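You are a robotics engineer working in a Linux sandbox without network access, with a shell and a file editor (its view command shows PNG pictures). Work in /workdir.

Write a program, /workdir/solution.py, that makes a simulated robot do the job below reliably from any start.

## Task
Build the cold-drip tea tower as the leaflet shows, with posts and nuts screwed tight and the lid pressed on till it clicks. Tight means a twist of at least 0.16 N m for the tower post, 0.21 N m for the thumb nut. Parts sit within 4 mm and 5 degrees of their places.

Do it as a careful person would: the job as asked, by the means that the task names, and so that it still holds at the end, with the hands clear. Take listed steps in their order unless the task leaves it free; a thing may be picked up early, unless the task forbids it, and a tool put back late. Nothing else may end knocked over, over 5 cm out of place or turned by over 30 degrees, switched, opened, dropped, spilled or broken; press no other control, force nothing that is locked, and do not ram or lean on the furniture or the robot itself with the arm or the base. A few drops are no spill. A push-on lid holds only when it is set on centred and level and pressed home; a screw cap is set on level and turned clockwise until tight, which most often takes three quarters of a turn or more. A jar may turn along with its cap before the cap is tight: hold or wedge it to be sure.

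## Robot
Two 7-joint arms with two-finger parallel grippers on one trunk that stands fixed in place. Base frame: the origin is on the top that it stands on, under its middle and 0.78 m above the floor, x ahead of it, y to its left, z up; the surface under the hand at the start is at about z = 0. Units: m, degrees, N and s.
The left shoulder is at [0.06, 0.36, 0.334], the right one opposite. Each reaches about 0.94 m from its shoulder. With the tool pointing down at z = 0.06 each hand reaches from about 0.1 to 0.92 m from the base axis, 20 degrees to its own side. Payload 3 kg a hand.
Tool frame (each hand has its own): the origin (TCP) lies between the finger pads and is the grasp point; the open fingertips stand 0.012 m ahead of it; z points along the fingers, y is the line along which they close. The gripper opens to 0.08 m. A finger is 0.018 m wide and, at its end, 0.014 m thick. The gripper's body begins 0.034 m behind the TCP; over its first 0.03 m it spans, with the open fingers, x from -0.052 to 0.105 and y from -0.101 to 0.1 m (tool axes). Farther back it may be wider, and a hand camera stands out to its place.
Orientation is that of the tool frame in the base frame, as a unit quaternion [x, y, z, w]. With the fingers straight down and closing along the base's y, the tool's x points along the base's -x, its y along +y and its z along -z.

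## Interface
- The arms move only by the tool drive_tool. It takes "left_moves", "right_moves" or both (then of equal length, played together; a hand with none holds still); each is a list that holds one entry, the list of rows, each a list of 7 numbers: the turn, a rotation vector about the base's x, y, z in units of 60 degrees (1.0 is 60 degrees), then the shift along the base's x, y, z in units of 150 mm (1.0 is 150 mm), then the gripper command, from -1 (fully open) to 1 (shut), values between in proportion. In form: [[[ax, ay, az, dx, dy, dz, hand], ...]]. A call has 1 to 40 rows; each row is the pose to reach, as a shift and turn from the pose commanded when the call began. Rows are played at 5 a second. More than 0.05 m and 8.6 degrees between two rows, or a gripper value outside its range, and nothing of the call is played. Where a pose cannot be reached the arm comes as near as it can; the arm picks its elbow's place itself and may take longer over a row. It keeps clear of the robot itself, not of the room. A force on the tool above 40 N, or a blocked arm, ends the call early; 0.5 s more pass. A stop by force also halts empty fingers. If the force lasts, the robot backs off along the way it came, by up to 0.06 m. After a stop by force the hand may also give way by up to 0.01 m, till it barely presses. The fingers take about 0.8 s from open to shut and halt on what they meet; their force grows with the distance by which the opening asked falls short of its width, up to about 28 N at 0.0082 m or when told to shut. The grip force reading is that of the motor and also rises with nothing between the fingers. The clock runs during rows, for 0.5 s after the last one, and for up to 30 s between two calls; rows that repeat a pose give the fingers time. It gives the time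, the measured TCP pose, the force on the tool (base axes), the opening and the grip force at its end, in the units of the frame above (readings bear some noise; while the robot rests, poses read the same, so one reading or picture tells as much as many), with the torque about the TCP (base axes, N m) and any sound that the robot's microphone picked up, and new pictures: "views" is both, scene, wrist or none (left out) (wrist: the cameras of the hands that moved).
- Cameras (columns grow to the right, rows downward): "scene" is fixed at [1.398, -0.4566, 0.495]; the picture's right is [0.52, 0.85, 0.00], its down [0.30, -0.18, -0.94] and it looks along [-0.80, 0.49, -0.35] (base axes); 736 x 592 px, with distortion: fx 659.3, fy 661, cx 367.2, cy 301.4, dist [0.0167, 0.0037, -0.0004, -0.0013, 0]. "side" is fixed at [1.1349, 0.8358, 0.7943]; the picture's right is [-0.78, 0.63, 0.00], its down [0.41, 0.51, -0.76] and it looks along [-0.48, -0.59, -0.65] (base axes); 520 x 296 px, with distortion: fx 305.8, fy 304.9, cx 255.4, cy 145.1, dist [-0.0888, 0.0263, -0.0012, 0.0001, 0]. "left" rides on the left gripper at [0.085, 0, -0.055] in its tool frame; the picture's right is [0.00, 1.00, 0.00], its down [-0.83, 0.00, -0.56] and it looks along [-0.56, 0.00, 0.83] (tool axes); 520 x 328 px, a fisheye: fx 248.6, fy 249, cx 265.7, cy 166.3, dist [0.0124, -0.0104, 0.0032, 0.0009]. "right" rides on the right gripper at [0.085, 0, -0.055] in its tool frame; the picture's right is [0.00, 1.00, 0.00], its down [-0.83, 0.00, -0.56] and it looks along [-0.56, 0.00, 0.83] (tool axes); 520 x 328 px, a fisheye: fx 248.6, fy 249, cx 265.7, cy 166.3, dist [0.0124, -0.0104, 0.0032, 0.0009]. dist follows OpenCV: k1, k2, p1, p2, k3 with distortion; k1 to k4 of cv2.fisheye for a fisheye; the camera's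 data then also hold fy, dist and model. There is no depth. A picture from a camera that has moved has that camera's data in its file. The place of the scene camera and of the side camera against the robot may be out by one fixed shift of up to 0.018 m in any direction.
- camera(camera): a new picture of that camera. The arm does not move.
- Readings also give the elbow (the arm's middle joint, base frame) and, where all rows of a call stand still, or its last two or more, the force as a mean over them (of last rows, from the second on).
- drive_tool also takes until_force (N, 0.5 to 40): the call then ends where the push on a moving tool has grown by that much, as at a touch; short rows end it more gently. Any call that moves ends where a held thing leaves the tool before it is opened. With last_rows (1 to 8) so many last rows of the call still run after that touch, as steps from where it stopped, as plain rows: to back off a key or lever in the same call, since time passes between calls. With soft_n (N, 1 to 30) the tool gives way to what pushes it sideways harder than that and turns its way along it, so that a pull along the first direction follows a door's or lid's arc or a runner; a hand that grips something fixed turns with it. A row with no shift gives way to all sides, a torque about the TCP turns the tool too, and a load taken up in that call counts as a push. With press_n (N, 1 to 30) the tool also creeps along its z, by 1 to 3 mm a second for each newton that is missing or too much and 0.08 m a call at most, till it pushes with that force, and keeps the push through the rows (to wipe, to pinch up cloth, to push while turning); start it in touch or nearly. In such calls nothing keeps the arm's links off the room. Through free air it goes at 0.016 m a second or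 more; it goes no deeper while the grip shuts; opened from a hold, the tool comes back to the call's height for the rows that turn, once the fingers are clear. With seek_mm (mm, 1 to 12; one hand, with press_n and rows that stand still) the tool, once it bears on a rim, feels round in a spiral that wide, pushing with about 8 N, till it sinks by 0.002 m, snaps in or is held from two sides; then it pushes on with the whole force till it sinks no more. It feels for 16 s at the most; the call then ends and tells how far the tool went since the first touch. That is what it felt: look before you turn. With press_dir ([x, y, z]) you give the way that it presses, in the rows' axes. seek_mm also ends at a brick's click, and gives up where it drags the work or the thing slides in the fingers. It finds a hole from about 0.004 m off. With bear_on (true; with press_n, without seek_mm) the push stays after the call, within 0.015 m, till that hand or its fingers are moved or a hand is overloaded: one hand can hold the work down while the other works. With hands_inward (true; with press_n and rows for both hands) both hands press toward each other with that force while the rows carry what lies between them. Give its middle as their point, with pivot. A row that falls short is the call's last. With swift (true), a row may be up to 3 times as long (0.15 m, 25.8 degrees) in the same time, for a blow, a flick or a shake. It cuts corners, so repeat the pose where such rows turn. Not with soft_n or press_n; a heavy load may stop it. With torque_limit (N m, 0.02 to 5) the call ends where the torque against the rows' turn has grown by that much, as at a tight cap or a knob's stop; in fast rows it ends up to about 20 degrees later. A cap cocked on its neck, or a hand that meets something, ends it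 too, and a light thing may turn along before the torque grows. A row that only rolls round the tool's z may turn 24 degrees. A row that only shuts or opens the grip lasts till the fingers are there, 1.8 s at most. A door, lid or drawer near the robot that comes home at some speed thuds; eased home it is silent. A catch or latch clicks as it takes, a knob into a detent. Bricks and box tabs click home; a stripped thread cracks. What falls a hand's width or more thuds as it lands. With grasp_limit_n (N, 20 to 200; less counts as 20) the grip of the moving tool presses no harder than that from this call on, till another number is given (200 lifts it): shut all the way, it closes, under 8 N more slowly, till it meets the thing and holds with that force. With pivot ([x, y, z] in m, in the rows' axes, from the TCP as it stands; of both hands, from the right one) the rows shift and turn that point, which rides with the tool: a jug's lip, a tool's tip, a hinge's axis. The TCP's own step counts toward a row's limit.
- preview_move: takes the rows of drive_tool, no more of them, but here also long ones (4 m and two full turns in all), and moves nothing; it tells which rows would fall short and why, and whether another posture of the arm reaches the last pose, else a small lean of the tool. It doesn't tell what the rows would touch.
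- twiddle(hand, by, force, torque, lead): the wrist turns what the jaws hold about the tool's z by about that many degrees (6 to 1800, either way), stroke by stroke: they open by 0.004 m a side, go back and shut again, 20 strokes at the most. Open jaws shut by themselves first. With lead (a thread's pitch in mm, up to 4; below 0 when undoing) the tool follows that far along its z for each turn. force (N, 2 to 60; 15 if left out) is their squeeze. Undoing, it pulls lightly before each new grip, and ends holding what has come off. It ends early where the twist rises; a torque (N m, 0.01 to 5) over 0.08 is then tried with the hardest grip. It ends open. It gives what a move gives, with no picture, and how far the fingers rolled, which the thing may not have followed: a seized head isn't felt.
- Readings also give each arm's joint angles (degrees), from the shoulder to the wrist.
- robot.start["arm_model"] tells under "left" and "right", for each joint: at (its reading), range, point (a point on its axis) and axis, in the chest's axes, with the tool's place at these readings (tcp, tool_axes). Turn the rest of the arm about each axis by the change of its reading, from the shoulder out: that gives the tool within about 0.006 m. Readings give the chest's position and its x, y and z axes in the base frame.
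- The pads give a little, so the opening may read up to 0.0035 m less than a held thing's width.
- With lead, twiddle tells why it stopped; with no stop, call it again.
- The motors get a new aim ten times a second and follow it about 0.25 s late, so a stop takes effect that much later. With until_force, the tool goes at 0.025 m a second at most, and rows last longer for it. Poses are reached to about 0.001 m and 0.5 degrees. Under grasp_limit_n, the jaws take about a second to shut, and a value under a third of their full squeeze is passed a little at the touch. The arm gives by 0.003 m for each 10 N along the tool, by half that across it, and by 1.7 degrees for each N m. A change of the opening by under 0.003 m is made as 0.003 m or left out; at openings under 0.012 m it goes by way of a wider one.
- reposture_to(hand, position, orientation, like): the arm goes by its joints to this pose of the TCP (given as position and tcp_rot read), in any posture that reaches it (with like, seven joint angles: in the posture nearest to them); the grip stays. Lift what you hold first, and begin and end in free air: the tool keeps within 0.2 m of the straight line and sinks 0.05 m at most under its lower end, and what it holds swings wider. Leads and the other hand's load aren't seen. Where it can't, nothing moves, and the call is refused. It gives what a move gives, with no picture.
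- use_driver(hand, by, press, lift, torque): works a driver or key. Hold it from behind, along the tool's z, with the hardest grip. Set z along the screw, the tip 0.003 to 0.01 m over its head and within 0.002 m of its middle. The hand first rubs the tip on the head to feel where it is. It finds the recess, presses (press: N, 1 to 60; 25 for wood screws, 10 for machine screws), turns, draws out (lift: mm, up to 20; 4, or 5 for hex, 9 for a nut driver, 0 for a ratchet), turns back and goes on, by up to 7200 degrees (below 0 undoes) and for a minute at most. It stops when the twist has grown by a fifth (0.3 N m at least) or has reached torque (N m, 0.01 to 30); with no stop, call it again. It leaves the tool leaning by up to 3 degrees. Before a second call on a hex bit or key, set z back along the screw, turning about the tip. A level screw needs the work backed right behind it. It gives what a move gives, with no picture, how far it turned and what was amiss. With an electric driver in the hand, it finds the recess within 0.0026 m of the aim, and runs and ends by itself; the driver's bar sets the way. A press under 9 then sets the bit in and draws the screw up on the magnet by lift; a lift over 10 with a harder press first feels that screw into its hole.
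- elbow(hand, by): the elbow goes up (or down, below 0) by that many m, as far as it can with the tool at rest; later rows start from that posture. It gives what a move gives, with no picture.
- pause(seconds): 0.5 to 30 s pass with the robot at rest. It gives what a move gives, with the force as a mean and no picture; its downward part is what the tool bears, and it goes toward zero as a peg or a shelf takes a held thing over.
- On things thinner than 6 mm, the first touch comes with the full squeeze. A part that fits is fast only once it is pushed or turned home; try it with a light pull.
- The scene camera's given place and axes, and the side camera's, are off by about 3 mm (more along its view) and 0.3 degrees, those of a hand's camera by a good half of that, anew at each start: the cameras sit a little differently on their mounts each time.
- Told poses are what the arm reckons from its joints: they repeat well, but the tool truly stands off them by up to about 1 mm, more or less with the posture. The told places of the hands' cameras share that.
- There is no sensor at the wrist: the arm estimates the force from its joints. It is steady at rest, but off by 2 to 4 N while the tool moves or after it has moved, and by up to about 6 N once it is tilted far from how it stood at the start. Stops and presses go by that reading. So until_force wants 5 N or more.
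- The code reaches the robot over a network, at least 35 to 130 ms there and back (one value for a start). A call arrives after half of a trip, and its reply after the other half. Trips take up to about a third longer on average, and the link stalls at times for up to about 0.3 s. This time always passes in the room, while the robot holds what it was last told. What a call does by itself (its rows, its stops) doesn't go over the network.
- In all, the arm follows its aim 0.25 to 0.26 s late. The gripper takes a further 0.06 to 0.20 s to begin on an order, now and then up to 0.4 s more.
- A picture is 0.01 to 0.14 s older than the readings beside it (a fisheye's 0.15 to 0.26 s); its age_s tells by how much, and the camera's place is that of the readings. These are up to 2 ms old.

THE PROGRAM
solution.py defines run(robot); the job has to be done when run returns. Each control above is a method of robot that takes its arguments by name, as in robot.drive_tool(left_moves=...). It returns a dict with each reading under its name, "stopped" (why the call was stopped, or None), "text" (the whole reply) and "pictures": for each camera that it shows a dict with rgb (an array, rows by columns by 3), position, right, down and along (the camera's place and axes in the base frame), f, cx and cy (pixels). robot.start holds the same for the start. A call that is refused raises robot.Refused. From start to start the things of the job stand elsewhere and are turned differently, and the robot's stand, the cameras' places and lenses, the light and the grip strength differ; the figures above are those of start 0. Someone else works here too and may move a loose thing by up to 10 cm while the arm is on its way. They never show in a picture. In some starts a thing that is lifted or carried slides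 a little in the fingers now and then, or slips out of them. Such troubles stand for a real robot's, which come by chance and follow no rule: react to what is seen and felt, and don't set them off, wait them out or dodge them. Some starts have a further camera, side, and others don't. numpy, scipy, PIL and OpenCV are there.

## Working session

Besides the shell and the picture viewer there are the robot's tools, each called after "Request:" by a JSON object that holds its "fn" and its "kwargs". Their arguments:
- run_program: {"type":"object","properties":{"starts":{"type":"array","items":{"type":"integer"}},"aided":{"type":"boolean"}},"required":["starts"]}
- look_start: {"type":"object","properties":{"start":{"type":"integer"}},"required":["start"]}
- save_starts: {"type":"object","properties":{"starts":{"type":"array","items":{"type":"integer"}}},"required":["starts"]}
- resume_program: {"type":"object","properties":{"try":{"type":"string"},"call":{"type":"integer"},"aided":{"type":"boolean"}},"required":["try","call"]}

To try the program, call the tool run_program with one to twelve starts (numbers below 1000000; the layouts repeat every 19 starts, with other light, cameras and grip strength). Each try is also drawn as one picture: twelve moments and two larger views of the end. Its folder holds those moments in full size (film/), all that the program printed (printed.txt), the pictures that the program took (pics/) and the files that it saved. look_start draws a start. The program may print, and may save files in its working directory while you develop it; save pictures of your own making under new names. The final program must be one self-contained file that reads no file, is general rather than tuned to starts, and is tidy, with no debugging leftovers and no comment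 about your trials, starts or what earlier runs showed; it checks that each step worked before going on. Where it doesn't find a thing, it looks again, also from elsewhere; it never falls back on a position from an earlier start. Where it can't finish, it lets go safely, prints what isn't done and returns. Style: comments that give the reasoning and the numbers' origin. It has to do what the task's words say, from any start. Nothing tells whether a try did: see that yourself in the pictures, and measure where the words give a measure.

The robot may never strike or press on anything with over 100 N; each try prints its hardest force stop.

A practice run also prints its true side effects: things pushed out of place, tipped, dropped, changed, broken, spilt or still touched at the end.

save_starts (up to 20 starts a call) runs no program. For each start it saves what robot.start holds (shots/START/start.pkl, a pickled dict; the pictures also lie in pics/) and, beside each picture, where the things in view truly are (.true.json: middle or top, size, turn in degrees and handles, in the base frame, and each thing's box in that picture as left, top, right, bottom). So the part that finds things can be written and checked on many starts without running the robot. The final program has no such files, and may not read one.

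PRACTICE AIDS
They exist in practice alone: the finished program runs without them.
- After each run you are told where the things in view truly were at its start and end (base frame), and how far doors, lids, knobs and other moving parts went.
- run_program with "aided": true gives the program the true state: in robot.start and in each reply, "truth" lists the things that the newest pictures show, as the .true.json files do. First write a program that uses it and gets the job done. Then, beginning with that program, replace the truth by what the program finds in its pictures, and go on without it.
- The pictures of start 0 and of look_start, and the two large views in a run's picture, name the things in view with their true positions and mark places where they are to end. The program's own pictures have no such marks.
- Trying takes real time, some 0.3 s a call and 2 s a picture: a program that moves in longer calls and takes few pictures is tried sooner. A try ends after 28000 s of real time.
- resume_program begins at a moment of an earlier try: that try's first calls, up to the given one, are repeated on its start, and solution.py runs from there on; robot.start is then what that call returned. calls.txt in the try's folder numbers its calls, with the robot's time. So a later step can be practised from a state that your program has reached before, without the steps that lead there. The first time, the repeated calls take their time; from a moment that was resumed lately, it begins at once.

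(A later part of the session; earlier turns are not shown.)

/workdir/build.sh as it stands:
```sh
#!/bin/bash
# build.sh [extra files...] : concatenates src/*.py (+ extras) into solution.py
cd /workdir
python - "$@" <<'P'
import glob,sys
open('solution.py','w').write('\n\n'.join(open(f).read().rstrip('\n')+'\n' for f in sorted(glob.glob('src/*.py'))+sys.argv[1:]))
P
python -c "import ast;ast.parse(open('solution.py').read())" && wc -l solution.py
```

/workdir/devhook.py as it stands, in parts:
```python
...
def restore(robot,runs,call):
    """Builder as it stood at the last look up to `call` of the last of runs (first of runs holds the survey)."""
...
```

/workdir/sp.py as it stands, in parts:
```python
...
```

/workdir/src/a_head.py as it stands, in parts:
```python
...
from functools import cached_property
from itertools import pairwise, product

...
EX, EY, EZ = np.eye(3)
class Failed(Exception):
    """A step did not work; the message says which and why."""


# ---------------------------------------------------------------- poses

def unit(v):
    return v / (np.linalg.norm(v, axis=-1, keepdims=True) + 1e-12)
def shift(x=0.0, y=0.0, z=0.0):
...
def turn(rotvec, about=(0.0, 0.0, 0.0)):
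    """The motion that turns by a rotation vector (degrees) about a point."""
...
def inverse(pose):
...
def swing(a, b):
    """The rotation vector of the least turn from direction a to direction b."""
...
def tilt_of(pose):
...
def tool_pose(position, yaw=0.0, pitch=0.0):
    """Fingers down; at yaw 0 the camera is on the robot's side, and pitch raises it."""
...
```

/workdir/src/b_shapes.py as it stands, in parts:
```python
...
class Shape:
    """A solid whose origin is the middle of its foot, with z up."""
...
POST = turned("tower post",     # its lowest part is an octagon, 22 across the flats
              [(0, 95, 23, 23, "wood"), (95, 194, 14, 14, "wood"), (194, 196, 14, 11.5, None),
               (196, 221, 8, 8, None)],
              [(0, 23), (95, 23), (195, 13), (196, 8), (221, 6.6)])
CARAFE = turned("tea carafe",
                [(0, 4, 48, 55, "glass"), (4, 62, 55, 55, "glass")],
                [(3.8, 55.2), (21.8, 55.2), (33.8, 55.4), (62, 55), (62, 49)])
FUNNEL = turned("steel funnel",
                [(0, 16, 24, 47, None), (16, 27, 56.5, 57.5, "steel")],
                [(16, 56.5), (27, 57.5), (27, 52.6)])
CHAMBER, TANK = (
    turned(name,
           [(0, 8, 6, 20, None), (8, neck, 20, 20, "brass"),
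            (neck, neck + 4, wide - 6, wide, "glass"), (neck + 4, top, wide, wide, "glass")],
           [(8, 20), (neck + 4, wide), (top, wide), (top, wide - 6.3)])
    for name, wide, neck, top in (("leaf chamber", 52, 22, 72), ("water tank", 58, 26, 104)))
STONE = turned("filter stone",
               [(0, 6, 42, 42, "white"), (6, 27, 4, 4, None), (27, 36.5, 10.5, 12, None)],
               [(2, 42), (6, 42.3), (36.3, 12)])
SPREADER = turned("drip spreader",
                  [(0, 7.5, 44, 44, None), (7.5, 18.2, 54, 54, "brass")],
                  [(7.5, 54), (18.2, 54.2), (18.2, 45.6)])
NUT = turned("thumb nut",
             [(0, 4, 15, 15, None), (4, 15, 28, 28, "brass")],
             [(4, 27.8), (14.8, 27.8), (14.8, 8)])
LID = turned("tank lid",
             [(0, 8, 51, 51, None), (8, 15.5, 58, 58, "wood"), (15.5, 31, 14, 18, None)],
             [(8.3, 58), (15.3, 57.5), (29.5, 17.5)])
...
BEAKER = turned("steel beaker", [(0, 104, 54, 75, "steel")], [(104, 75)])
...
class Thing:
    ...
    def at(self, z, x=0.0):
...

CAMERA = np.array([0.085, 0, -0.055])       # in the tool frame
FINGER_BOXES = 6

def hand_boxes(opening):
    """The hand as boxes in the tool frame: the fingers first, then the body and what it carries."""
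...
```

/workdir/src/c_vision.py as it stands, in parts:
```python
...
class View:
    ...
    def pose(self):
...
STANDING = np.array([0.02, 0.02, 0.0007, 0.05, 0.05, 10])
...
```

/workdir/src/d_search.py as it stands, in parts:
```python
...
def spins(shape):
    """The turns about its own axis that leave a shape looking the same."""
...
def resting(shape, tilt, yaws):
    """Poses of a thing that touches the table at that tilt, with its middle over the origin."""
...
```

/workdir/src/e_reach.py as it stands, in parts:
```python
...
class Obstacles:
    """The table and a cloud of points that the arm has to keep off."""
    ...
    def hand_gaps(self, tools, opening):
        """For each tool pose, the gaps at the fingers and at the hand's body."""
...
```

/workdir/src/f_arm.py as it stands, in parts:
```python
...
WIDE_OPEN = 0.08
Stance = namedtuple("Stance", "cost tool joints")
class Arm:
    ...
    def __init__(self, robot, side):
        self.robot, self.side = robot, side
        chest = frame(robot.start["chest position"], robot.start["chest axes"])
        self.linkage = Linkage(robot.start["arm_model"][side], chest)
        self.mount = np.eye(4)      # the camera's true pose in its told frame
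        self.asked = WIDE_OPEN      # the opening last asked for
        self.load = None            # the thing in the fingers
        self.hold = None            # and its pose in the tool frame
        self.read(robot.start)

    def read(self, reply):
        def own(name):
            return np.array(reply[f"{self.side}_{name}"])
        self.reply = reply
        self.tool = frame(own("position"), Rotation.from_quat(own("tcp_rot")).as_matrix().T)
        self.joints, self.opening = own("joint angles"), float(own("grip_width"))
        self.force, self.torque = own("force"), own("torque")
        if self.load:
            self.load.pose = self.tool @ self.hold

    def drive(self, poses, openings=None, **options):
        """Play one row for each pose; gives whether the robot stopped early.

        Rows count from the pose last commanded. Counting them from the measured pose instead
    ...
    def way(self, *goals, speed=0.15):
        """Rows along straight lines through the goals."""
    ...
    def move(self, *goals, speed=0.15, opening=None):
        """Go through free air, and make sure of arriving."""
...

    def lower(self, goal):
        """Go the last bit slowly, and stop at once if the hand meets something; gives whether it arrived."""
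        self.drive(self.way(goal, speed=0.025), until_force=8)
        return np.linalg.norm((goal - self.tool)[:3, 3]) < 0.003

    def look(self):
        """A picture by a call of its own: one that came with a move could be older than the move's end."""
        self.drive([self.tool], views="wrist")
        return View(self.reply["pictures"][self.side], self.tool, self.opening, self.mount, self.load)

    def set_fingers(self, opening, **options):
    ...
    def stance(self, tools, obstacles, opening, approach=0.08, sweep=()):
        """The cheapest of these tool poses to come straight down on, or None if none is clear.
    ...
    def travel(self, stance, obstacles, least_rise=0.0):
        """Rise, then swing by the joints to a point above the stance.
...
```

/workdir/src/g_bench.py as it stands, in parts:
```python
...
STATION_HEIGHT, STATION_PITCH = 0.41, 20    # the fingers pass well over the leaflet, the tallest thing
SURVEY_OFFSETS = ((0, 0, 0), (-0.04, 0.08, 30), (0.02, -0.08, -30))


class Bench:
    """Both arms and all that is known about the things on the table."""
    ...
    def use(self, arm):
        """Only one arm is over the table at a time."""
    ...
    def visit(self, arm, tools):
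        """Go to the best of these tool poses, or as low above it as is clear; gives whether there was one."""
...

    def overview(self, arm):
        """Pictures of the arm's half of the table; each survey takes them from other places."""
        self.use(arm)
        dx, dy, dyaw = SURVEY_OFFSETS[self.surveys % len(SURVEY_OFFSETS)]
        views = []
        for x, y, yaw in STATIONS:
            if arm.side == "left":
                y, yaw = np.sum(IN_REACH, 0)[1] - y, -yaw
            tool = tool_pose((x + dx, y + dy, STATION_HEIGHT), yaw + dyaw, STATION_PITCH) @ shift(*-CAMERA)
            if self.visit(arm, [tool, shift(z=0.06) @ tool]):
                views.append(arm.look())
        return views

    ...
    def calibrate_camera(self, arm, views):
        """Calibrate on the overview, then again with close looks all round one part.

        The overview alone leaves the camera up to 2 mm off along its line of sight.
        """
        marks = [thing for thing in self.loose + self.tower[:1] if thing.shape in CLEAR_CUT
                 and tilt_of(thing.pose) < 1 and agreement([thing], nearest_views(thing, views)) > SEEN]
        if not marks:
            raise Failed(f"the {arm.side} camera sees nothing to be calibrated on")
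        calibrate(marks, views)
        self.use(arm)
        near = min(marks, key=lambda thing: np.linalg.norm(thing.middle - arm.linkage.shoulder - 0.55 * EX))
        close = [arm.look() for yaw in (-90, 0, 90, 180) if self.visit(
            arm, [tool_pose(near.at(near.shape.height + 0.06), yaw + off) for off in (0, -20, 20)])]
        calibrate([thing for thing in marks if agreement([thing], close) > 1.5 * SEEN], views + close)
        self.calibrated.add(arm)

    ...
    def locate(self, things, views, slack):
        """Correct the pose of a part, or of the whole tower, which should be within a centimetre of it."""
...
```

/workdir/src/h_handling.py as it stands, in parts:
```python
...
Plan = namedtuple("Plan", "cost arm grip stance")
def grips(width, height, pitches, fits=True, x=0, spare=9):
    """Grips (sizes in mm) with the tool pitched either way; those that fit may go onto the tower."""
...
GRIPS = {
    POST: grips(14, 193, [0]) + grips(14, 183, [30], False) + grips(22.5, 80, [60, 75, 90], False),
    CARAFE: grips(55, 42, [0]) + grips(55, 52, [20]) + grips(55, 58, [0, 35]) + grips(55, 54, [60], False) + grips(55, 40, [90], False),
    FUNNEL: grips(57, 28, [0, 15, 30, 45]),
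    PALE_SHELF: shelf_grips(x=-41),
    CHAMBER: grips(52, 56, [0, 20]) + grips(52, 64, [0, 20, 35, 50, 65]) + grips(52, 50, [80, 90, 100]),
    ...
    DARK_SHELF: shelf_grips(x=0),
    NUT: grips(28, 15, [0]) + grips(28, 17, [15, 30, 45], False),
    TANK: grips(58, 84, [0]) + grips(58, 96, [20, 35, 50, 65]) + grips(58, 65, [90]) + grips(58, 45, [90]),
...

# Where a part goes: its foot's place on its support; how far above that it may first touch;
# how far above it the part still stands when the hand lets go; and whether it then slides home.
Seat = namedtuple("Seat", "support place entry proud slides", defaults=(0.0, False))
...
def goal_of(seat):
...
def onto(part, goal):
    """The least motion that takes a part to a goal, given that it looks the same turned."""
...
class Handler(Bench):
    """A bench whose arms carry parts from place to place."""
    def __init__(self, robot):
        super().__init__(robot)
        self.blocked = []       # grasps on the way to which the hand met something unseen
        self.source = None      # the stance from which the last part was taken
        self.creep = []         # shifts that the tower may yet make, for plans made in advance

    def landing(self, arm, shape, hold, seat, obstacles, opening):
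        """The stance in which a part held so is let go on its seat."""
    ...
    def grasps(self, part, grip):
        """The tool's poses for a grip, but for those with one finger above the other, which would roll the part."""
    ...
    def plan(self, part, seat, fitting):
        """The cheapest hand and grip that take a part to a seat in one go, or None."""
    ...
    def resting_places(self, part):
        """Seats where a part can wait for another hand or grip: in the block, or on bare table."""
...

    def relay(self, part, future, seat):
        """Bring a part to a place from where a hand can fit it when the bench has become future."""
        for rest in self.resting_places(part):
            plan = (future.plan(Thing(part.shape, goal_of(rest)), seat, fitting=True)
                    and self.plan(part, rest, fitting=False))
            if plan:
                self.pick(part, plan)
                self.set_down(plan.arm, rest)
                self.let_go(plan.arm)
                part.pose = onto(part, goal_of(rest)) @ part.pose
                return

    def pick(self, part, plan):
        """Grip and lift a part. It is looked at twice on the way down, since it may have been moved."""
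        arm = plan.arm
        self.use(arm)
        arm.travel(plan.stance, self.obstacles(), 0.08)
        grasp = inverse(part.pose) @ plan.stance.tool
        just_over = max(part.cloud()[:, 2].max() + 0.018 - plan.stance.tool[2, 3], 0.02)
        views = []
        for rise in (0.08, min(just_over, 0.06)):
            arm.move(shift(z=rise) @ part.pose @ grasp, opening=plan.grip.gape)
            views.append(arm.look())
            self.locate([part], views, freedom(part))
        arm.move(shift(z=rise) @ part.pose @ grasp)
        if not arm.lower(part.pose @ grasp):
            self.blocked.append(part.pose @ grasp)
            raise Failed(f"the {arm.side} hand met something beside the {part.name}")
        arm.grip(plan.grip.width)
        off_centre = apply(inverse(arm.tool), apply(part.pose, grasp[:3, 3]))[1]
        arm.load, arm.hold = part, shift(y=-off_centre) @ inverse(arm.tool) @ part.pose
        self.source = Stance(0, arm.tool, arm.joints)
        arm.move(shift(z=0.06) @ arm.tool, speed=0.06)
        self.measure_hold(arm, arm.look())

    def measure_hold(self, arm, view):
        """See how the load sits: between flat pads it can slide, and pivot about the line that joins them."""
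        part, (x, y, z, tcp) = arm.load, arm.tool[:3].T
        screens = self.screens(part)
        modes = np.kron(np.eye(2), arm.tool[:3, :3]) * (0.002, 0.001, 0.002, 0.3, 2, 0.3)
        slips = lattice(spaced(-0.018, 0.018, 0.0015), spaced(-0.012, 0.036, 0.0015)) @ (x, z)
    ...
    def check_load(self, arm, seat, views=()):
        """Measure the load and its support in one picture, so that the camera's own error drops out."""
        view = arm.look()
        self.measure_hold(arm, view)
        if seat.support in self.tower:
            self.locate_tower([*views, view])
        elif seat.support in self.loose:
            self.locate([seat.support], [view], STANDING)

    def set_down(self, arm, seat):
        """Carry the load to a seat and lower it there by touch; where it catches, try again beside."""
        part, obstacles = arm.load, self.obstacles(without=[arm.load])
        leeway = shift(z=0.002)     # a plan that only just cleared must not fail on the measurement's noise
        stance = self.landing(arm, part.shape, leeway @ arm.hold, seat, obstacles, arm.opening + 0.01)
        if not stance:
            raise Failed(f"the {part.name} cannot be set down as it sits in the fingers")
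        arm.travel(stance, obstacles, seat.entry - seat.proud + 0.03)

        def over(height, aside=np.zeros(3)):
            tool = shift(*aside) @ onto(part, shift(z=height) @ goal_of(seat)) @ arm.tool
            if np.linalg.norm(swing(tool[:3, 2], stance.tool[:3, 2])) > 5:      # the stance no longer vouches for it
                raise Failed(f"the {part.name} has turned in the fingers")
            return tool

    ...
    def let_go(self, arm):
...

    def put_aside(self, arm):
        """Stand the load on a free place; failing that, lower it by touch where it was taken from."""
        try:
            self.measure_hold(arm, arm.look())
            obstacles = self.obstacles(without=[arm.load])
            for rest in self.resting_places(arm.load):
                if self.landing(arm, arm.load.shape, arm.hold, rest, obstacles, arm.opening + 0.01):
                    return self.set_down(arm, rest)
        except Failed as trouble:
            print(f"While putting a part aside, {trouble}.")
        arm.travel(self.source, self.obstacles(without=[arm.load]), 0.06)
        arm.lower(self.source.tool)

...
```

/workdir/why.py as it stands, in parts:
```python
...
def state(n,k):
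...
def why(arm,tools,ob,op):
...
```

View /workdir/runs/015_start0/film.png

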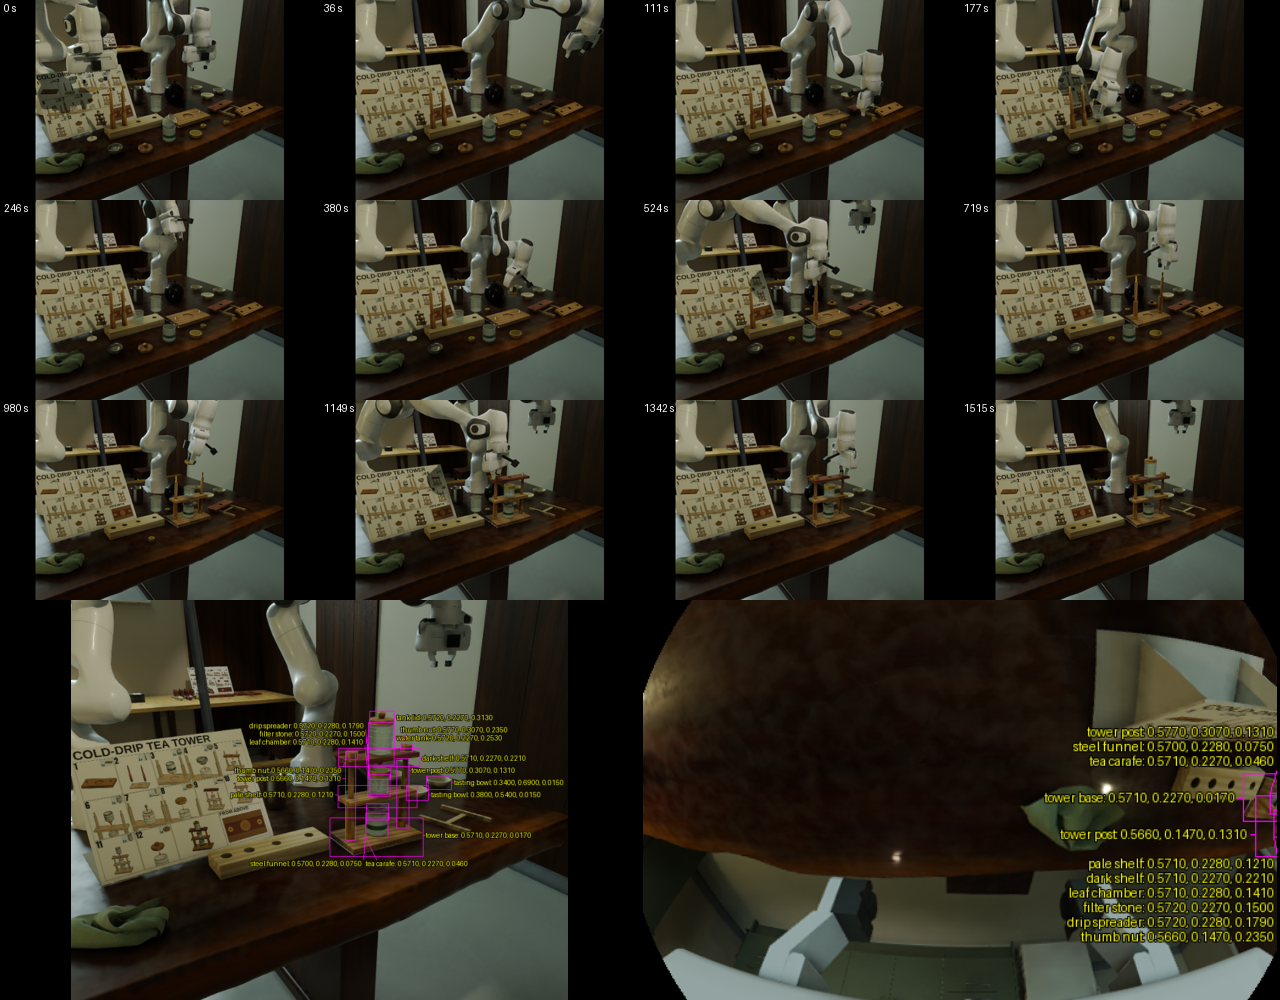

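```bash
cd /workdir
grep -A14 "^#319" runs/015_start1/log.txt | cut -c1-170; python sp.py 015_start1 378 390; echo; grep -A4 "^#407" runs/015_start15/log.txt | cut -c1-150;  python sp.py 015_start15 410 417; echo; sed -n 2,10p runs/015_start0/log.txt | cut -c1-170; grep "press_lid" runs/015_start{15,0}/spy.txt | grep -o "^[^{]*\|'heard': '[a-z]*'" | cut -c1-110
```

```text
#319 PICK fit_next pale shelf [0.624 0.352 0.02 ] left pitch0 h15 cost4.0
  #325 v77 pick pale shelf m0.86/0.50 d[ 0.4  1.9 -1.9] T0.1 err[-0.1 -0.5  0.3] trueT0 
  #327 v78 pick pale shelf m0.86/0.50 d[ 0.  -0.1 -0. ] T0.1 err[-0.1 -0.6  0.3] trueT0 
  #332 v79 hold pale shelf m0.77 slip[-0.1  0.6 -0.2] piv[ 0.1 -0.2  0.2] err[-0.  -0.1  0.5] trueT0 
  #334 v80 hold pale shelf m0.71 slip[-0.4 -0.1  0.2] piv[ 0.   0.1 -0.1] err[ 0.8 -0.8  0.7] trueT0 
  #340 v83 hold pale shelf m0.72 slip[-0.4 -0.2  0.7] piv[ 0.1  5.3 -0. ] err[ 0.5 -0.4  0.3] trueT5 
  #340 v83 check_load tower base m0.72/0.25 d[-0.4  0.5  0.6] T0.0 err[-0.5  0.   0.6] trueT0 
Setback: the pale shelf has turned in the fingers.
  #342 v84 hold pale shelf m0.71 slip[-0.   0.   0.1] piv[ 0.1  0.  -0. ] err[ 0.5 -0.4  0.2] trueT5 
#377 survey base 72; leafl 66 T60; teapo 0; block 89; shelf 87; shelf 80 T17; lid 78; nut 78; nut 76; bowl 76; stone 75; bowl 75; bowl 71; sprea 67; tank 52 T90; chamb 39
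#377 PICK fit_next pale shelf [0.625 0.352 0.018] left pitch0 h15 cost4.0
  #380 v99 pick pale shelf m0.85/0.49 d[0.4 0.7 0.2] T0.0 err[-0.3 -0.1  0.4] trueT0 
  #382 v100 pick pale shelf m0.85/0.50 d[ 0.1 -0.2 -0. ] T0.4 err[-0.2 -0.3  0.4] trueT0 
Setback: the left hand did not get where it was sent: stopped in row 6 (left hand): the held thing left the tool; the commanded pose is now the measured one.
Not done: fit the pale shelf, fit the leaf chamber, fit the filter stone, fit the drip spreader, fit the dark shelf, fit the thumb nut, fit the thumb nut, fit the water t
379 move<pick l 626.5 392.6 107.8 F-2,0,-1 T-0.18 w76.4 g0  
381 move<pick l 626.5 394.4 47.3 F1,-2,1 T-0.05 w76.4 g0  
383 move<pick l 627.5 393.6 47.3 F1,-3,1 T0.02 w76.4 g0  
384 lower<pick l 626.8 393.4 27.1 F2,-1,1 T-0.02 w76.4 g0  
385 set_fing<grip l 626.8 393.4 27.1 F2,-1,1 T-0.02 w57.3 g37  
386 move<pick l 627.2 393.3 78.0 F-0,-3,1 T-0.08 w6.2 g0  stopped: stopped in row 6 (left hand): the held thing left the tool; the commanded pose is now the measured one, stopped in row 6 
387 set_fing<free_han l 626.9 393.4 77.8 F-0,-3,0 T-0.05 w0.0 g25  
388 set_fing<let_go l 626.9 393.4 77.7 F-0,-3,0 T-0.04 w12.1 g0  
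389 move<let_go l 627.1 392.7 137.8 F1,-2,-2 T-0.03 w12.1 g0  

#407 PICK fit_next thumb nut [0.605 0.274 0.008] left pitch0 h15 cost1.9
  #411 v109 pick thumb nut m0.75/0.30 d[ 0.2 -0.3  0.2] T0.0 err[-0.5  0.6 -0.2] trueT0 
  #413 v110 pick thumb nut m0.80/0.17 d[ 0.  -0.3 -0.1] T0.0 err[-0.5  0.4 -0.3] trueT0 
Setback: the left hand met something beside the thumb nut.
#447 survey base 50; leafl 57 T60; teapo 0; block 87; nut 78; nut 76; bowl 75; lid 74; bowl 73; bowl 65; tank 52; beake 29
410 move<pick l 605.3 273.4 95.1 F0,0,0 T0.09 w45.6 g0  
412 move<pick l 604.8 274.4 35.7 F1,-1,1 T-0.03 w45.6 g0  
414 move<pick l 606.1 273.9 35.0 F1,1,1 T0.06 w45.6 g0  
415 lower<pick l 605.3 271.7 23.8 F-1,-1,1 T-0.01 w45.6 g0  STOP row 4 the force on the tool changed 
416 set_fing<let_go l 605.9 272.9 24.2 F-0,0,1 T-0.06 w57.8 g1  
417 move<let_go l 605.6 272.9 83.8 F0,1,-1 T0.03 w57.6 g0  

#46 PICK relay leaf chamber [0.588 0.092 0.023] left pitch20 h64 cost2.7
  #49 v20 pick leaf chamber m0.70/0.47 d[-0.9 -2.5  4.8] T46.2 err[-0.1  0.6  0.5] trueT46 
  #51 v21 pick leaf chamber m0.72/0.47 d[ 0.1 -0.1 -0. ] T46.3 err[0.  0.6 0.5] trueT46 
  #56 v22 hold leaf chamber m0.74 slip[-0.1  0.3 -0.1] piv[ 0.2  0.  -0.1] err[-0.5  0.6  0.5] trueT46 
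  #58 v23 hold leaf chamber m0.69 slip[ 0.6  0.1 -0.2] piv[ 0. -0. -0.] err[0.6 0.8 0. ] trueT0 
  #60 v24 hold leaf chamber m0.68 slip[ 0.  -0.2 -0. ] piv[ 0.1 -0.1 -0. ] err[-0.1  1.   0.1] trueT1 
  #60 v24 check_load parts block m0.78/0.66 d[ 0.2  1.2 -0. ] T0.1 err[ 0.   2.  -0.4] trueT0 
  #63 v25 hold leaf chamber m0.70 slip[ 0.2  0.1 -0.2] piv[-0. -0.  0.] err[-0.2  1.3  0.2] trueT0 
  #63 v25 check_load parts block m0.86/0.84 d[0. 0. 0.] T0.1 err[ 0.   2.  -0.4] trueT0 FAIL
runs/015_start15/spy.txt:#706 t1277 set_fingers<press_lid<fit_next<build r [0.5255, 0.095, 0.3275] F[-0.1, 1.5
runs/015_start15/spy.txt:#707 t1280 press_lid<fit_next<build<run r [0.5263, 0.0954, 0.3263] F[-1.1, 0.5, 1.8] 
'heard': 'snap'
runs/015_start15/spy.txt:#708 t1281 move<press_lid<fit_next<build r [0.5255, 0.0946, 0.3268] F[-0.6, 0.9, -1.0
runs/015_start15/spy.txt:#709 t1284 press_lid<fit_next<build<run r [0.5261, 0.0952, 0.3263] F[-1.3, 1.3, -0.4]
runs/015_start15/spy.txt:#710 t1285 move<press_lid<fit_next<build r [0.5262, 0.0949, 0.3272] F[-0.5, 1.2, -2.0
runs/015_start0/spy.txt:#771 t1439 set_fingers<press_lid<fit_next<build l [0.5712, 0.2275, 0.3267] F[1.0, 0.6,
runs/015_start0/spy.txt:#772 t1442 press_lid<fit_next<build<run l [0.5723, 0.227, 0.3257] F[0.5, -0.5, 0.2] T[
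'heard': 'snap'
runs/015_start0/spy.txt:#773 t1443 move<press_lid<fit_next<build l [0.5708, 0.2274, 0.3267] F[1.5, -0.8, -1.6]
runs/015_start0/spy.txt:#774 t1447 press_lid<fit_next<build<run l [0.5727, 0.2269, 0.3256] F[0.1, 0.0, -0.2] T
runs/015_start0/spy.txt:#775 t1447 move<press_lid<fit_next<build l [0.5721, 0.2277, 0.3267] F[-0.2, 1.3, -0.3]
```

```bash
cd /workdir && grep -oh "'heard': '[a-z ,]*'" runs/01[1-5]*/spy.txt | sort | uniq -c; python - <<'E'
def sub(f,old,new):
    s=open(f).read();assert s.count(old)==1,(f,old,s.count(old));open(f,'w').write(s.replace(old,new))
def span(f,a,b,new):
    s=open(f).read();i=s.index(a);j=s.index(b,i) if b else len(s);open(f,'w').write(s[:i]+new+s[j:])
open('ed.py','w').write('''def sub(f,old,new):
    f=next(x for x in __import__('glob').glob('/workdir/src/'+f+'*'));s=open(f).read();assert s.count(old)==1,(f,old,s.count(old));open(f,'w').write(s.replace(old,new))
def span(f,a,b,new):
    f=next(x for x in __import__('glob').glob('/workdir/src/'+f+'*'));s=open(f).read();i=s.index(a);j=s.index(b,i) if b else len(s);open(f,'w').write(s[:i]+new+s[j:])
''')
from ed import *
sub('a_','from itertools import pairwise, product','from itertools import pairwise, permutations, product')
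sub('a_','''    """A step did not work; the message says which and why."""
''','''    """A step did not work; the message says which and why."""


class Turned(Failed):
    """The part has turned in the fingers since its way was planned."""
''')
sub('f_','''        self.read(robot.start)
''','''        self.source = None          # a stance in which it can be lowered if all else fails
        self.sounds = ""            # all that was heard during this arm's moves
        self.read(robot.start)
''')
sub('f_','''        self.force, self.torque = own("force"), own("torque")
''','''        self.sounds += reply.get("heard") or ""
''')
span('f_','    def lower(self','    def look(','''    def lower(self, goal):
        """Go the last bit slowly, and stop at once if the hand meets something; gives whether it arrived."""
        for _ in range(2):      # the force estimate can jump by itself
            self.drive(self.way(goal, speed=0.025), until_force=8)
            if np.linalg.norm((goal - self.tool)[:3, 3]) < 0.003:
                return True
        return False

''')
sub('h_','''        self.source = None      # the stance from which the last part was taken
''','')
sub('h_','self.source = Stance(0','arm.source = Stance(0')
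sub('h_','''    CARAFE: grips(55, 42, [0]) + grips(55, 52, [20]) + grips(55, 58, [0, 35]) + grips(55, 54, [60], False) + grips(55, 40, [90], False),
''','''    CARAFE: grips(55, 42, [0]) + grips(55, 52, [20]) + grips(55, 58, [0, 35]) + grips(55, 54, [60], False),
''')
sub('h_','grips(28, 17, [15, 30, 45], False)','grips(28, 17, [15, 30, 45], False) + grips(28, 15, [60], False)')
sub('h_','''
# Where a part goes:''','''
# Grips from below or from the side, for a part that has turned over: the other hand takes it by its top.
CATCHES = {
    POST: grips(22.5, 80, [90, 120]),
    CARAFE: grips(55, 10, [180, 160, 130]),
    FUNNEL: grips(57, 12.5, [180, 160]) + grips(57, 21, [140]),
    CHAMBER: grips(52, 30, [180, 150, 120]),
    STONE: grips(42, 3, [170, 145, 120]),
    SPREADER: grips(54, 4, [180, 160]) + grips(54, 12, [140]),
    NUT: grips(28, 1, [180, 160]) + grips(28, 0, [140]),
    TANK: grips(58, 31, [180, 150]) + grips(58, 45, [120, 90]),
    LID: grips(58, 9, [180, 160, 140, 120]),
}
MEETING = (0.48, 0.0, 0.47)     # midway between the arms, and a hand's half width above the finished tower

# Where a part goes:''')
span('h_','    def relay(','    def pick(','''    def relay(self, part, future, seat):
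        """Bring a part to a place from where a hand can fit it when the bench has become future."""
        rests = []
        for rest in self.resting_places(part):
            if future.plan(Thing(part.shape, goal_of(rest)), seat, fitting=True):
                rests.append(rest)
                if plan := self.plan(part, rest, fitting=False):
                    self.pick(part, plan)
                    return self.leave(plan.arm, rest)
        top, others = GRIPS[part.shape][0], self.obstacles(without=[part])
        for grip, (giver, taker) in product(CATCHES.get(part.shape, ()), permutations(self.arms)):
            pick = giver.stance(self.grasps(part, grip), self.obstacles(), grip.gape)
            for rest in rests if pick and self.meeting(giver, taker, part.shape, inverse(grip.pose), grip, top) else ():
                taker.source = self.landing(taker, part.shape, inverse(top.pose), rest, others, top.gape)
                if taker.source:
                    self.pick(part, Plan(pick.cost, giver, grip, pick))
                    self.hand_over(giver, taker, grip, top)
                    return self.leave(taker, rest)

    def meeting(self, giver, taker, shape, hold, given, taken):
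        """The stances in which the hands face each other with a part between them, or None."""
        facing = shift(*MEETING) @ turn(swing(EZ, EY * giver.linkage.shoulder[1])) @ inverse(taken.pose)
        offer = giver.stance(facing @ spins(shape) @ inverse(hold), self.obstacles(without=[giver.load]),
                             given.gape, approach=0)
        if not offer:
            return None
        hand = Thing(Shape("hand", boxes=hand_boxes(given.width) + hand_boxes(given.gape)), offer.tool)
        tools = facing @ spins(shape) @ taken.pose
        room = Obstacles([hand]).hand_gaps(tools, taken.width).min(1)      # most where the jaws are crossed
        ready = taker.stance(tools[room > max(0.9 * room.max(), 0.002)] @ shift(z=-0.1),
                             self.obstacles(without=[giver.load]), taken.gape, 0, [shift(*0.1 * tools[0, :3, 2])])
        return ready and (offer, ready, hand)

    def hand_over(self, giver, taker, given, taken):
        """Pass the load from one hand's grip to the other's, and draw the hands apart whatever happens."""
        part, meeting = giver.load, self.meeting(giver, taker, giver.load.shape, giver.hold, given, taken)
        if not meeting:
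            raise Failed(f"the {part.name} cannot be handed over as it sits in the fingers")
        offer, ready, hand = meeting
        giver.travel(offer, self.obstacles(without=[part]))
        self.parked.discard(taker)
        taker.set_fingers(taken.gape)
        taker.travel(ready, Obstacles([*self.loose, *self.tower, hand]))
        self.measure_hold(giver, giver.look())
        grasp = max(part.pose @ spins(part.shape) @ taken.pose, key=lambda tool: np.trace(inverse(tool) @ taker.tool))
        try:
            taker.move(grasp @ shift(z=-0.07))
            if not taker.lower(grasp):
                raise Failed(f"the hands met each other over the {part.name}")
            taker.grip(taken.width)
            giver.load, taker.load, taker.hold = None, part, inverse(taker.tool) @ part.pose
        finally:
            for arm in sorted(self.arms, key=lambda arm: bool(arm.load)):
                if not arm.load:
                    arm.set_fingers(min(arm.opening + 0.016, WIDE_OPEN))
                arm.drive(arm.way(arm.tool @ shift(z=-0.1), speed=0.06))
        self.use(taker)
        self.measure_hold(taker, taker.look())

''')
sub('h_','''        elif seat.support in self.loose:
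            self.locate([seat.support], [view], STANDING)

    def set_down(self, arm, seat):
''','''        elif seat.support in self.loose:
            with suppress(Failed):      # from close by, the ends of the block may be out of the picture
                self.locate([seat.support], [view], STANDING)

    def set_down(self, arm, seat):
        """Bring the load onto a seat, planning anew when it turns in the fingers on the way."""
        for _ in range(2):
            with suppress(Turned):
                return self.carry_to(arm, seat)
        return self.carry_to(arm, seat)

    def carry_to(self, arm, seat):
''')
sub('h_','raise Failed(f"the {part.name} has turned in the fingers")','raise Turned(f"the {part.name} has turned in the fingers")')
span('h_','    def put_aside(',None,'''    def leave(self, arm, rest):
        part = arm.load
        self.set_down(arm, rest)
        self.let_go(arm)
        part.pose = onto(part, goal_of(rest)) @ part.pose

    def put_aside(self, arm):
        """Stand the load on a free place; failing that, lower it by touch where it was taken from."""
        self.use(arm)
        try:
            self.measure_hold(arm, arm.look())
            obstacles = self.obstacles(without=[arm.load])
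            for rest in self.resting_places(arm.load):
                if self.landing(arm, arm.load.shape, arm.hold, rest, obstacles, arm.opening + 0.01):
                    return self.leave(arm, rest)
        except Failed as trouble:
            print(f"While putting a part aside, {trouble}.")
        if arm.load:
            arm.travel(arm.source, self.obstacles(without=[arm.load]), 0.06)
            arm.lower(arm.source.tool)
        return self.let_go(arm)

    def free_hands(self):
        """After a failure: draw back from the work, and get rid of what is still held."""
        for arm in sorted(self.arms, key=lambda arm: bool(arm.load)):
            if arm.load:
                self.put_aside(arm)
            elif arm not in self.parked:
                self.let_go(arm)
''')
sub('f_','''        if self.load:
            self.load.pose = self.tool @ self.hold
''','''        if self.load:
            self.load.pose = self.tool @ self.hold
            if self.opening < 0.003 or "left the tool" in (reply["stopped"] or ""):     # no part is that thin
                lost, self.load = self.load, None
                raise Failed(f"the {lost.name} has slipped out of the {self.side} hand")
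''')
E
cat > p2.py <<'E'
def probe(robot):
    b=restore(robot,['015_start11'],50);b.parked=set()
    for sh in (FUNNEL,NUT,LID,SPREADER,STONE,CARAFE):
      try:
        part=next(t for t in b.loose if t.shape is sh);top=GRIPS[sh][0];under=grips(CATCHES[sh][0].width*1000,CATCHES[sh][0].pose[2,3]*1000,[180])[0]
        home=part.pose.copy()
        for giver,taker in permutations(b.arms):
            pick=giver.stance(b.grasps(part,top),b.obstacles(),top.gape)
            if pick: break
        b.pick(part,Plan(0,giver,top,pick));b.hand_over(giver,taker,top,under)
        for rest in b.resting_places(part):
            ob=b.obstacles(without=[part])
            st=taker.stance(shift(z=sh.height+.006)@goal_of(rest)@turn((170 if sh in(LID,STONE) else 180)*EX)@spins(sh)@inverse(taker.hold),ob,under.gape)
            if st: break
        taker.travel(st,ob,.03);taker.lower(st.tool);b.let_go(taker);taker.look()
      except (Failed,robot.Refused) as e:
        print('FAIL',e);b.free_hands()
        if sh is NUT: break
E
./build.sh devhook.py p2.py
cat > t2.py <<'E'
from why import *
b,_,_=state(11,0)
for sh in CATCHES:
  print(sh.name,end=': ')
  for g in CATCHES[sh][::2]:
    for gi,ta in permutations(b.arms):
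        m=b.meeting(gi,ta,sh,inverse(g.pose),g,GRIPS[sh][0]);print(round(float(180-tilt_of(g.pose))),m and '%.0f/%.0f'%(m[0].cost,m[1].cost),end='; ')
  print(m and (m[0].joints.round(),m[1].joints.round()))
E
time python t2.py
```

```text
      3 'heard': 'snap'
      1 'heard': 'thud'
1925 solution.py
tower post: 90 0/5; 90 0/5; 120 1/5; 120 1/5; (array([ 21., -21.,   0., 125.,  30.,  67., -79.]), array([  9., -17.,   0., 141.,  95.,  83.,  16.]))
tea carafe: 180 5/5; 180 5/5; 160 3/5; 160 3/5; 130 1/5; 130 1/5; (array([ 29., -16.,   0., 125.,  42.,  58., -80.]), array([  9., -17.,   0., 141.,  95.,  83., -24.]))
steel funnel: 180 5/5; 180 5/5; 160 3/5; 160 3/5; 140 2/5; 140 2/5; (array([ 30., -15.,   0., 126.,  55.,  54., -88.]), array([  9., -17.,   0., 141.,  95.,  83.,  -4.]))
leaf chamber: 180 5/5; 180 5/5; 150 2/5; 150 2/5; 120 1/5; 120 1/5; (array([ 31., -14.,   0., 120.,  29.,  61., -70.]), array([  9., -17.,   0., 141.,  95.,  83.,  -4.]))
filter stone: 170 4/5; 170 4/5; 145 2/5; 145 2/5; 120 1/5; 120 1/5; (array([ 30., -15.,   0., 121.,  30.,  62., -71.]), array([  9., -17.,   0., 141.,  95.,  83., -24.]))
drip spreader: 180 5/5; 180 5/5; 160 3/5; 160 3/5; 140 2/5; 140 2/5; (array([ 30., -15.,   0., 126.,  55.,  54., -88.]), array([  9., -17.,   0., 141.,  95.,  83., -14.]))
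thumb nut: 180 5/5; 180 5/5; 160 3/5; 160 3/5; 140 2/5; 140 2/5; (array([ 29., -16.,   0., 127.,  55.,  55., -89.]), array([  9., -17.,   0., 141.,  95.,  83., -34.]))
water tank: 180 5/5; 180 5/5; 150 2/5; 150 2/5; 120 1/5; 120 1/5; 90 0/5; 90 0/5; (array([ 37.,  -6.,   0., 105.,   0.,  81., -53.]), array([  9., -17.,   0., 141.,  95.,  83.,  46.]))
tank lid: 180 5/5; 180 5/5; 160 3/5; 160 3/5; 140 2/5; 140 2/5; 120 1/5; 120 1/5; (array([ 32., -14.,   0., 120.,  29.,  61., -70.]), array([  9., -17.,   0., 141.,  95.,  83., -24.]))
real	0m8.108s
user	0m7.960s
sys	0m0.092s
```

Request:
{"fn": "resume_program", "kwargs": {"try": "015_start11", "call": 50, "aided": true}}

```text
start 11: the program ran to its end; ended at 188 s after 32 calls; force stops 0; side effects: none; picture: runs/016_start11/film.png
truly, at the start (base frame, m): tower base middle [0.528, 0.136, 0.017], turned 84.0 degrees; pale shelf middle [0.629, 0.423, 0.017], turned -106.0 degrees; dark shelf middle [0.494, 0.489, 0.014], turned -79.0 degrees; tea carafe middle [0.597, -0.104, 0.031], turned 109.0 degrees; steel funnel middle [0.553, -0.224, 0.014], turned 107.0 degrees; leaf chamber middle [0.445, -0.187, 0.048], turned 92.0 degrees; filter stone middle [0.625, -0.367, 0.019], turned 147.0 degrees; drip spreader middle [0.661, -0.244, 0.009], turned 127.0 degrees; water tank middle [0.393, 0.006, 0.052], turned -173.0 degrees; tower post middle [0.448, -0.312, 0.115], turned 92.0 degrees; thumb nut middle [0.527, -0.134, 0.008], turned -79.0 degrees; tower post middle [0.447, -0.257, 0.115], turned 92.0 degrees; thumb nut middle [0.658, 0.217, 0.008], turned 131.0 degrees; tank lid middle [0.654, 0.001, 0.016], turned 45.0 degrees; shelf rest middle [0.55, 0.37, 0.006], turned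 90.0 degrees; linen napkin middle [0.594, -0.552, 0.016], its own corners [[0.579, -0.573, 0.001], [0.607, -0.482, 0.001], [0.553, -0.459, 0.024], [0.545, -0.682, 0.002]], 30% lying open
truly, at the end (base frame, m): tower base middle [0.528, 0.136, 0.017], turned 84.0 degrees; pale shelf middle [0.629, 0.423, 0.017], turned -106.0 degrees; dark shelf middle [0.494, 0.489, 0.014], turned -79.0 degrees; tea carafe middle [0.597, -0.104, 0.031], turned 109.0 degrees; steel funnel middle [0.654, 0.136, 0.014], turned -115.0 degrees; leaf chamber middle [0.445, -0.187, 0.048], turned 92.0 degrees; filter stone middle [0.625, -0.367, 0.019], turned 147.0 degrees; drip spreader middle [0.661, -0.244, 0.009], turned 127.0 degrees; water tank middle [0.393, 0.006, 0.052], turned -173.0 degrees; tower post middle [0.448, -0.312, 0.115], turned 92.0 degrees; thumb nut middle [0.527, -0.134, 0.008], turned -79.0 degrees; tower post middle [0.447, -0.257, 0.115], turned 92.0 degrees; thumb nut middle [0.658, 0.217, 0.008], turned 131.0 degrees; tank lid middle [0.654, 0.001, 0.016], turned 45.0 degrees; shelf rest middle [0.55, 0.37, 0.006], turned 90.0 degrees; dark teapot middle [0.25, 0.18, 0.053], turned 150.0 degrees
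real 54 s .joints, 0), column(stance.tool, stance.joints, least_rise), arches)
                                                             ^^^^^^^^^^^
AttributeError: 'NoneType' object has no attribute 'tool'
```

```bash
cd /workdir && cut -c1-330 runs/016_start11/log.txt | head -20; python sp.py 016_start11 60 75 ql; sed -n 15,20p runs/016_start11/spy.txt | cut -c150-700
```

```text
#50 PICK probe steel funnel [ 0.551 -0.223  0.014] right pitch0 h28 cost0.0
  #56 v0 pick steel funnel m0.82/0.52 d[ 1.2 -0.1 -0.9] T0.0 err[-0.5  0.4 -1.4] trueT0 
  #58 v1 pick steel funnel m0.79/0.40 d[ 0.2 -0.1  0.3] T0.0 err[-0.3  0.2 -1.1] trueT0 
  #63 v2 hold steel funnel m0.65 slip[ 0.2  0.4 -0.2] piv[ 0.1 -0.1 -0. ] err[-0.2  0.4 -0.8] trueT0 
  #69 v3 hold steel funnel m0.57 slip[-0.3  0.1 -0.8] piv[ 0.1  0.5 -0. ] err[-1.2 -0.6  0.3] trueT90 
  #77 v4 hold steel funnel m0.49 slip[-14.1  -0.4  -2. ] piv[  0.  -45.4   0. ] err[12.4  2.2 -6.9] trueT90 
#82 PICK probe thumb nut [ 0.525 -0.135  0.007] left pitch0 h15 cost0.0
Traceback (most recent call last):
  File "solution.py", line 1853, in run
    try: (globals().get('probe') or _run)(SPY)
         ~~~~~~~~~~~~~~~~~~~~~~~~~~~~~~~~^^^^^
  File "solution.py", line 1917, in probe
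    b.pick(part,Plan(0,giver,top,pick));b.hand_over(giver,taker,top,under)
    ~~~~~~^^^^^^^^^^^^^^^^^^^^^^^^^^^^^
  File "solution.py", line 1903, in _devpk
    print(f"#{SPY.n} PICK {sys._getframe(1).f_code.co_name} {part.name} {part.middle.round(3)} {plan.arm.side} pitch{180-tilt_of(plan.grip.pose):.0f} h{plan.grip.pose[2,3]*1e3:.0f} cost{plan.cost:.1f}");_pk(self,part,plan)
                                                                                                                                                                                                           ~~~^^^^^^^^^^^^^^^^
  File "solution.py", line 1457, in pick
    arm.travel(plan.stance, self.obstacles(), 0.08)
    ~~~~~~~~~~^^^^^^^^^^^^^^^^^^^^^^^^^^^^^^^^^^^^^
60 lower<pick r 551.9 -224.4 26.8 F-1,-1,-0 T-0.08 w75.0 g0 [72,46,-51,128,64,38,-73] 
61 set_fing<grip r 551.9 -224.3 27.0 F-1,-1,-0 T-0.08 w57.3 g33 [72,46,-51,128,64,38,-73] 
62 move<pick r 551.3 -224.3 87.2 F-1,-1,-0 T-0.10 w57.3 g32 [79,40,-60,131,56,42,-68] 
63 look<pick r 551.5 -224.4 87.1 F-0,-1,-0 T-0.09 w57.3 g33 [79,40,-60,131,56,42,-68] 
64 move<travel r 552.1 -224.1 367.3 F1,0,-2 T-0.21 w57.3 g33 [113,32,-109,120,32,74,-55] 
65 travel<hand_ove r 513.2 -93.4 269.8 F-1,2,-0 T-0.05 w57.1 g33 [64,7,-50,129,66,72,-75] 
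66 travel<hand_ove r 479.8 -14.9 469.8 F-2,-0,-0 T-0.36 w57.1 g33 [22,-13,0,136,102,72,-95] 
67 set_fing<hand_ove l 360.4 630.4 420.2 F0,0,1 T-0.16 w75.0 g0 [-39,-28,-2,134,-1,74,-41] 
68 travel<hand_ove l 480.4 99.7 469.8 F-0,2,3 T-0.49 w75.0 g0 [7,-18,1,141,95,83,-4] 
69 look<hand_ove r 479.8 -14.7 469.3 F-2,-0,-0 T-0.31 w57.1 g33 [22,-13,0,136,102,72,-95] 
70 move<hand_ove l 478.1 69.6 469.6 F-1,2,3 T-0.40 w75.0 g0 [9,-17,4,140,99,80,-4] 
71 lower<hand_ove l 480.0 -0.2 469.9 F-1,2,2 T-0.29 w75.0 g0 [14,-13,9,136,106,72,-6] 
72 set_fing<grip l 479.9 -0.1 470.0 F-1,2,3 T-0.37 w57.1 g33 [14,-13,9,136,106,72,-6] 
73 set_fing<hand_ove r 479.7 -14.7 469.2 F-2,0,0 T-0.26 w73.3 g0 [22,-14,0,136,102,71,-95] 
74 hand_ove<probe r 479.2 -115.2 469.9 F-3,2,-1 T-0.23 w73.3 g0 [16,-18,-8,141,92,82,-93] 
75 hand_ove<probe l 479.2 99.2 468.2 F-2,0,2 T-0.29 w57.1 g33 [8,-18,1,141,96,83,-4] 
] 
95] 
1] 

5] 
```

```bash
cd /workdir && python - <<'E'
from ed import *
sub('g_','''    def overview(self, arm):''','''    def close_looks(self, arm, point):
        """Pictures of a spot from four sides, each from as near as the hand can get."""
        self.use(arm)
        views = []
        for side in (-90, 0, 90, 180):
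            aims = np.array([tool_pose(point, side + yaw, pitch) for yaw, pitch in AIMS])
            if any(self.visit(arm, aims @ shift(*-CAMERA - away * SIGHT)) for away in (0.17, 0.23, 0.32)):
                views.append(arm.look())
        return views

    def overview(self, arm):''')
sub('g_','''        self.use(arm)
        near = min(marks, key=lambda thing: np.linalg.norm(thing.middle - arm.linkage.shoulder - 0.55 * EX))
        close = [arm.look() for yaw in (-90, 0, 90, 180) if self.visit(
            arm, [tool_pose(near.at(near.shape.height + 0.06), yaw + off) for off in (0, -20, 20)])]
''','''        near = min(marks, key=lambda thing: np.linalg.norm(thing.middle - arm.linkage.shoulder - 0.55 * EX))
        close = self.close_looks(arm, near.at(near.shape.height))
''')
sub('g_','''(0.02, -0.08, -30))
''','''(0.02, -0.08, -30))
# Yaws and pitches for a close look from the robot's side; with the last the hand is behind the camera.
AIMS = ((0, 0), (-25, 0), (25, 0), (0, -20), (180, 60))
''')
sub('b_','''CAMERA = np.array([0.085, 0, -0.055])       # in the tool frame
''','''CAMERA, SIGHT = np.array([0.085, 0, -0.055]), np.array([-0.56, 0, 0.83])      # in the tool frame
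''')
E
cat > p2.py <<'E'
def probe(robot):
    b=restore(robot,['015_start11','016_start11'],82);b.parked=set();done=[t for t in b.loose if t.shape is FUNNEL]
    mh=Handler.measure_hold
    for sh in (NUT,LID,SPREADER,STONE,CARAFE,NUT):
      try:
        part=max((t for t in b.loose if t.shape is sh and t not in done),key=lambda t:t.pose[1,3]);top=GRIPS[sh][0];under=grips(CATCHES[sh][0].width*1000,CATCHES[sh][0].pose[2,3]*1000,[180])[0]
        for giver,taker in permutations(b.arms):
            pick=giver.stance(b.grasps(part,top),b.obstacles(),top.gape)
            if pick: break
        if not pick: continue
        b.measure_hold=lambda a,v:mh(b,a,v) if a is giver else None
        b.pick(part,Plan(0,giver,top,pick));b.hand_over(giver,taker,top,under)
        tilt={LID:165,STONE:160,CARAFE:120}.get(sh,180) if len(done)<6 else 120
        for rest in b.resting_places(Thing(BEAKER,part.pose)):
            ob=b.obstacles(without=[part])
            st=taker.stance(np.concatenate([shift(z=.012)@goal_of(rest)@p@spins(sh)[::3]@inverse(taker.hold) for p in resting(sh,tilt,range(0,360,60))]),ob,under.gape)
            if st: break
        taker.travel(st,ob,.03);taker.lower(st.tool);b.let_go(taker);taker.look();done.append(part)
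      except (Failed,robot.Refused) as e:
        print('FAIL',e);b.free_hands()
    for a in b.arms: b.overview(a)
    for t in done:
        p=t.middle*(1,1,0)+(0,0,.02);TAG[0]=t.name;b.close_looks(min(b.arms,key=lambda a:np.linalg.norm(p-a.linkage.shoulder)),p)
E
./build.sh devhook.py p2.py
```

```text
1940 solution.py
```

Request:
{"fn": "resume_program", "kwargs": {"try": "016_start11", "call": 82, "aided": true}}

```text
start 11: the program ran to its end; ended at 389 s after 109 calls; force stops 0; side effects: tower filter is still touched; picture: runs/017_start11/film.png
truly, at the start (base frame, m): tower base middle [0.528, 0.136, 0.017], turned 84.0 degrees; pale shelf middle [0.629, 0.423, 0.017], turned -106.0 degrees; dark shelf middle [0.494, 0.489, 0.014], turned -79.0 degrees; tea carafe middle [0.597, -0.104, 0.031], turned 109.0 degrees; steel funnel middle [0.553, -0.224, 0.014], turned 107.0 degrees; leaf chamber middle [0.445, -0.187, 0.048], turned 92.0 degrees; filter stone middle [0.625, -0.367, 0.019], turned 147.0 degrees; drip spreader middle [0.661, -0.244, 0.009], turned 127.0 degrees; water tank middle [0.393, 0.006, 0.052], turned -173.0 degrees; tower post middle [0.448, -0.312, 0.115], turned 92.0 degrees; thumb nut middle [0.527, -0.134, 0.008], turned -79.0 degrees; tower post middle [0.447, -0.257, 0.115], turned 92.0 degrees; thumb nut middle [0.658, 0.217, 0.008], turned 131.0 degrees; tank lid middle [0.654, 0.001, 0.016], turned 45.0 degrees; shelf rest middle [0.55, 0.37, 0.006], turned 90.0 degrees; linen napkin middle [0.594, -0.552, 0.016], its own corners [[0.579, -0.573, 0.001], [0.607, -0.482, 0.001], [0.553, -0.459, 0.024], [0.545, -0.682, 0.002]], 30% lying open
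truly, at the end (base frame, m): tower base middle [0.528, 0.136, 0.017], turned 84.0 degrees; pale shelf middle [0.629, 0.423, 0.017], turned -106.0 degrees; dark shelf middle [0.494, 0.489, 0.014], turned -79.0 degrees; tea carafe middle [0.597, -0.104, 0.031], turned 109.0 degrees; steel funnel middle [0.654, 0.136, 0.014], turned -115.0 degrees; leaf chamber middle [0.445, -0.187, 0.048], turned 92.0 degrees; filter stone middle [0.48, 0.084, 0.471], turned 178.0 degrees; drip spreader middle [0.601, -0.22, 0.009], turned 176.0 degrees; water tank middle [0.393, 0.006, 0.052], turned -173.0 degrees; tower post middle [0.448, -0.312, 0.115], turned 92.0 degrees; thumb nut middle [0.527, -0.134, 0.008], turned -79.0 degrees; tower post middle [0.447, -0.257, 0.115], turned 92.0 degrees; thumb nut middle [0.359, 0.2, 0.008], turned -134.0 degrees; tank lid middle [0.673, 0.039, 0.018], turned -163.0 degrees; teapot lid middle [0.249, 0.182, 0.116], turned 148.0 degrees
real 171 s .joints, 0), column(stance.tool, stance.joints, least_rise), arches)
                                                             ^^^^^^^^^^^
AttributeError: 'NoneType' object has no attribute 'tool'
```

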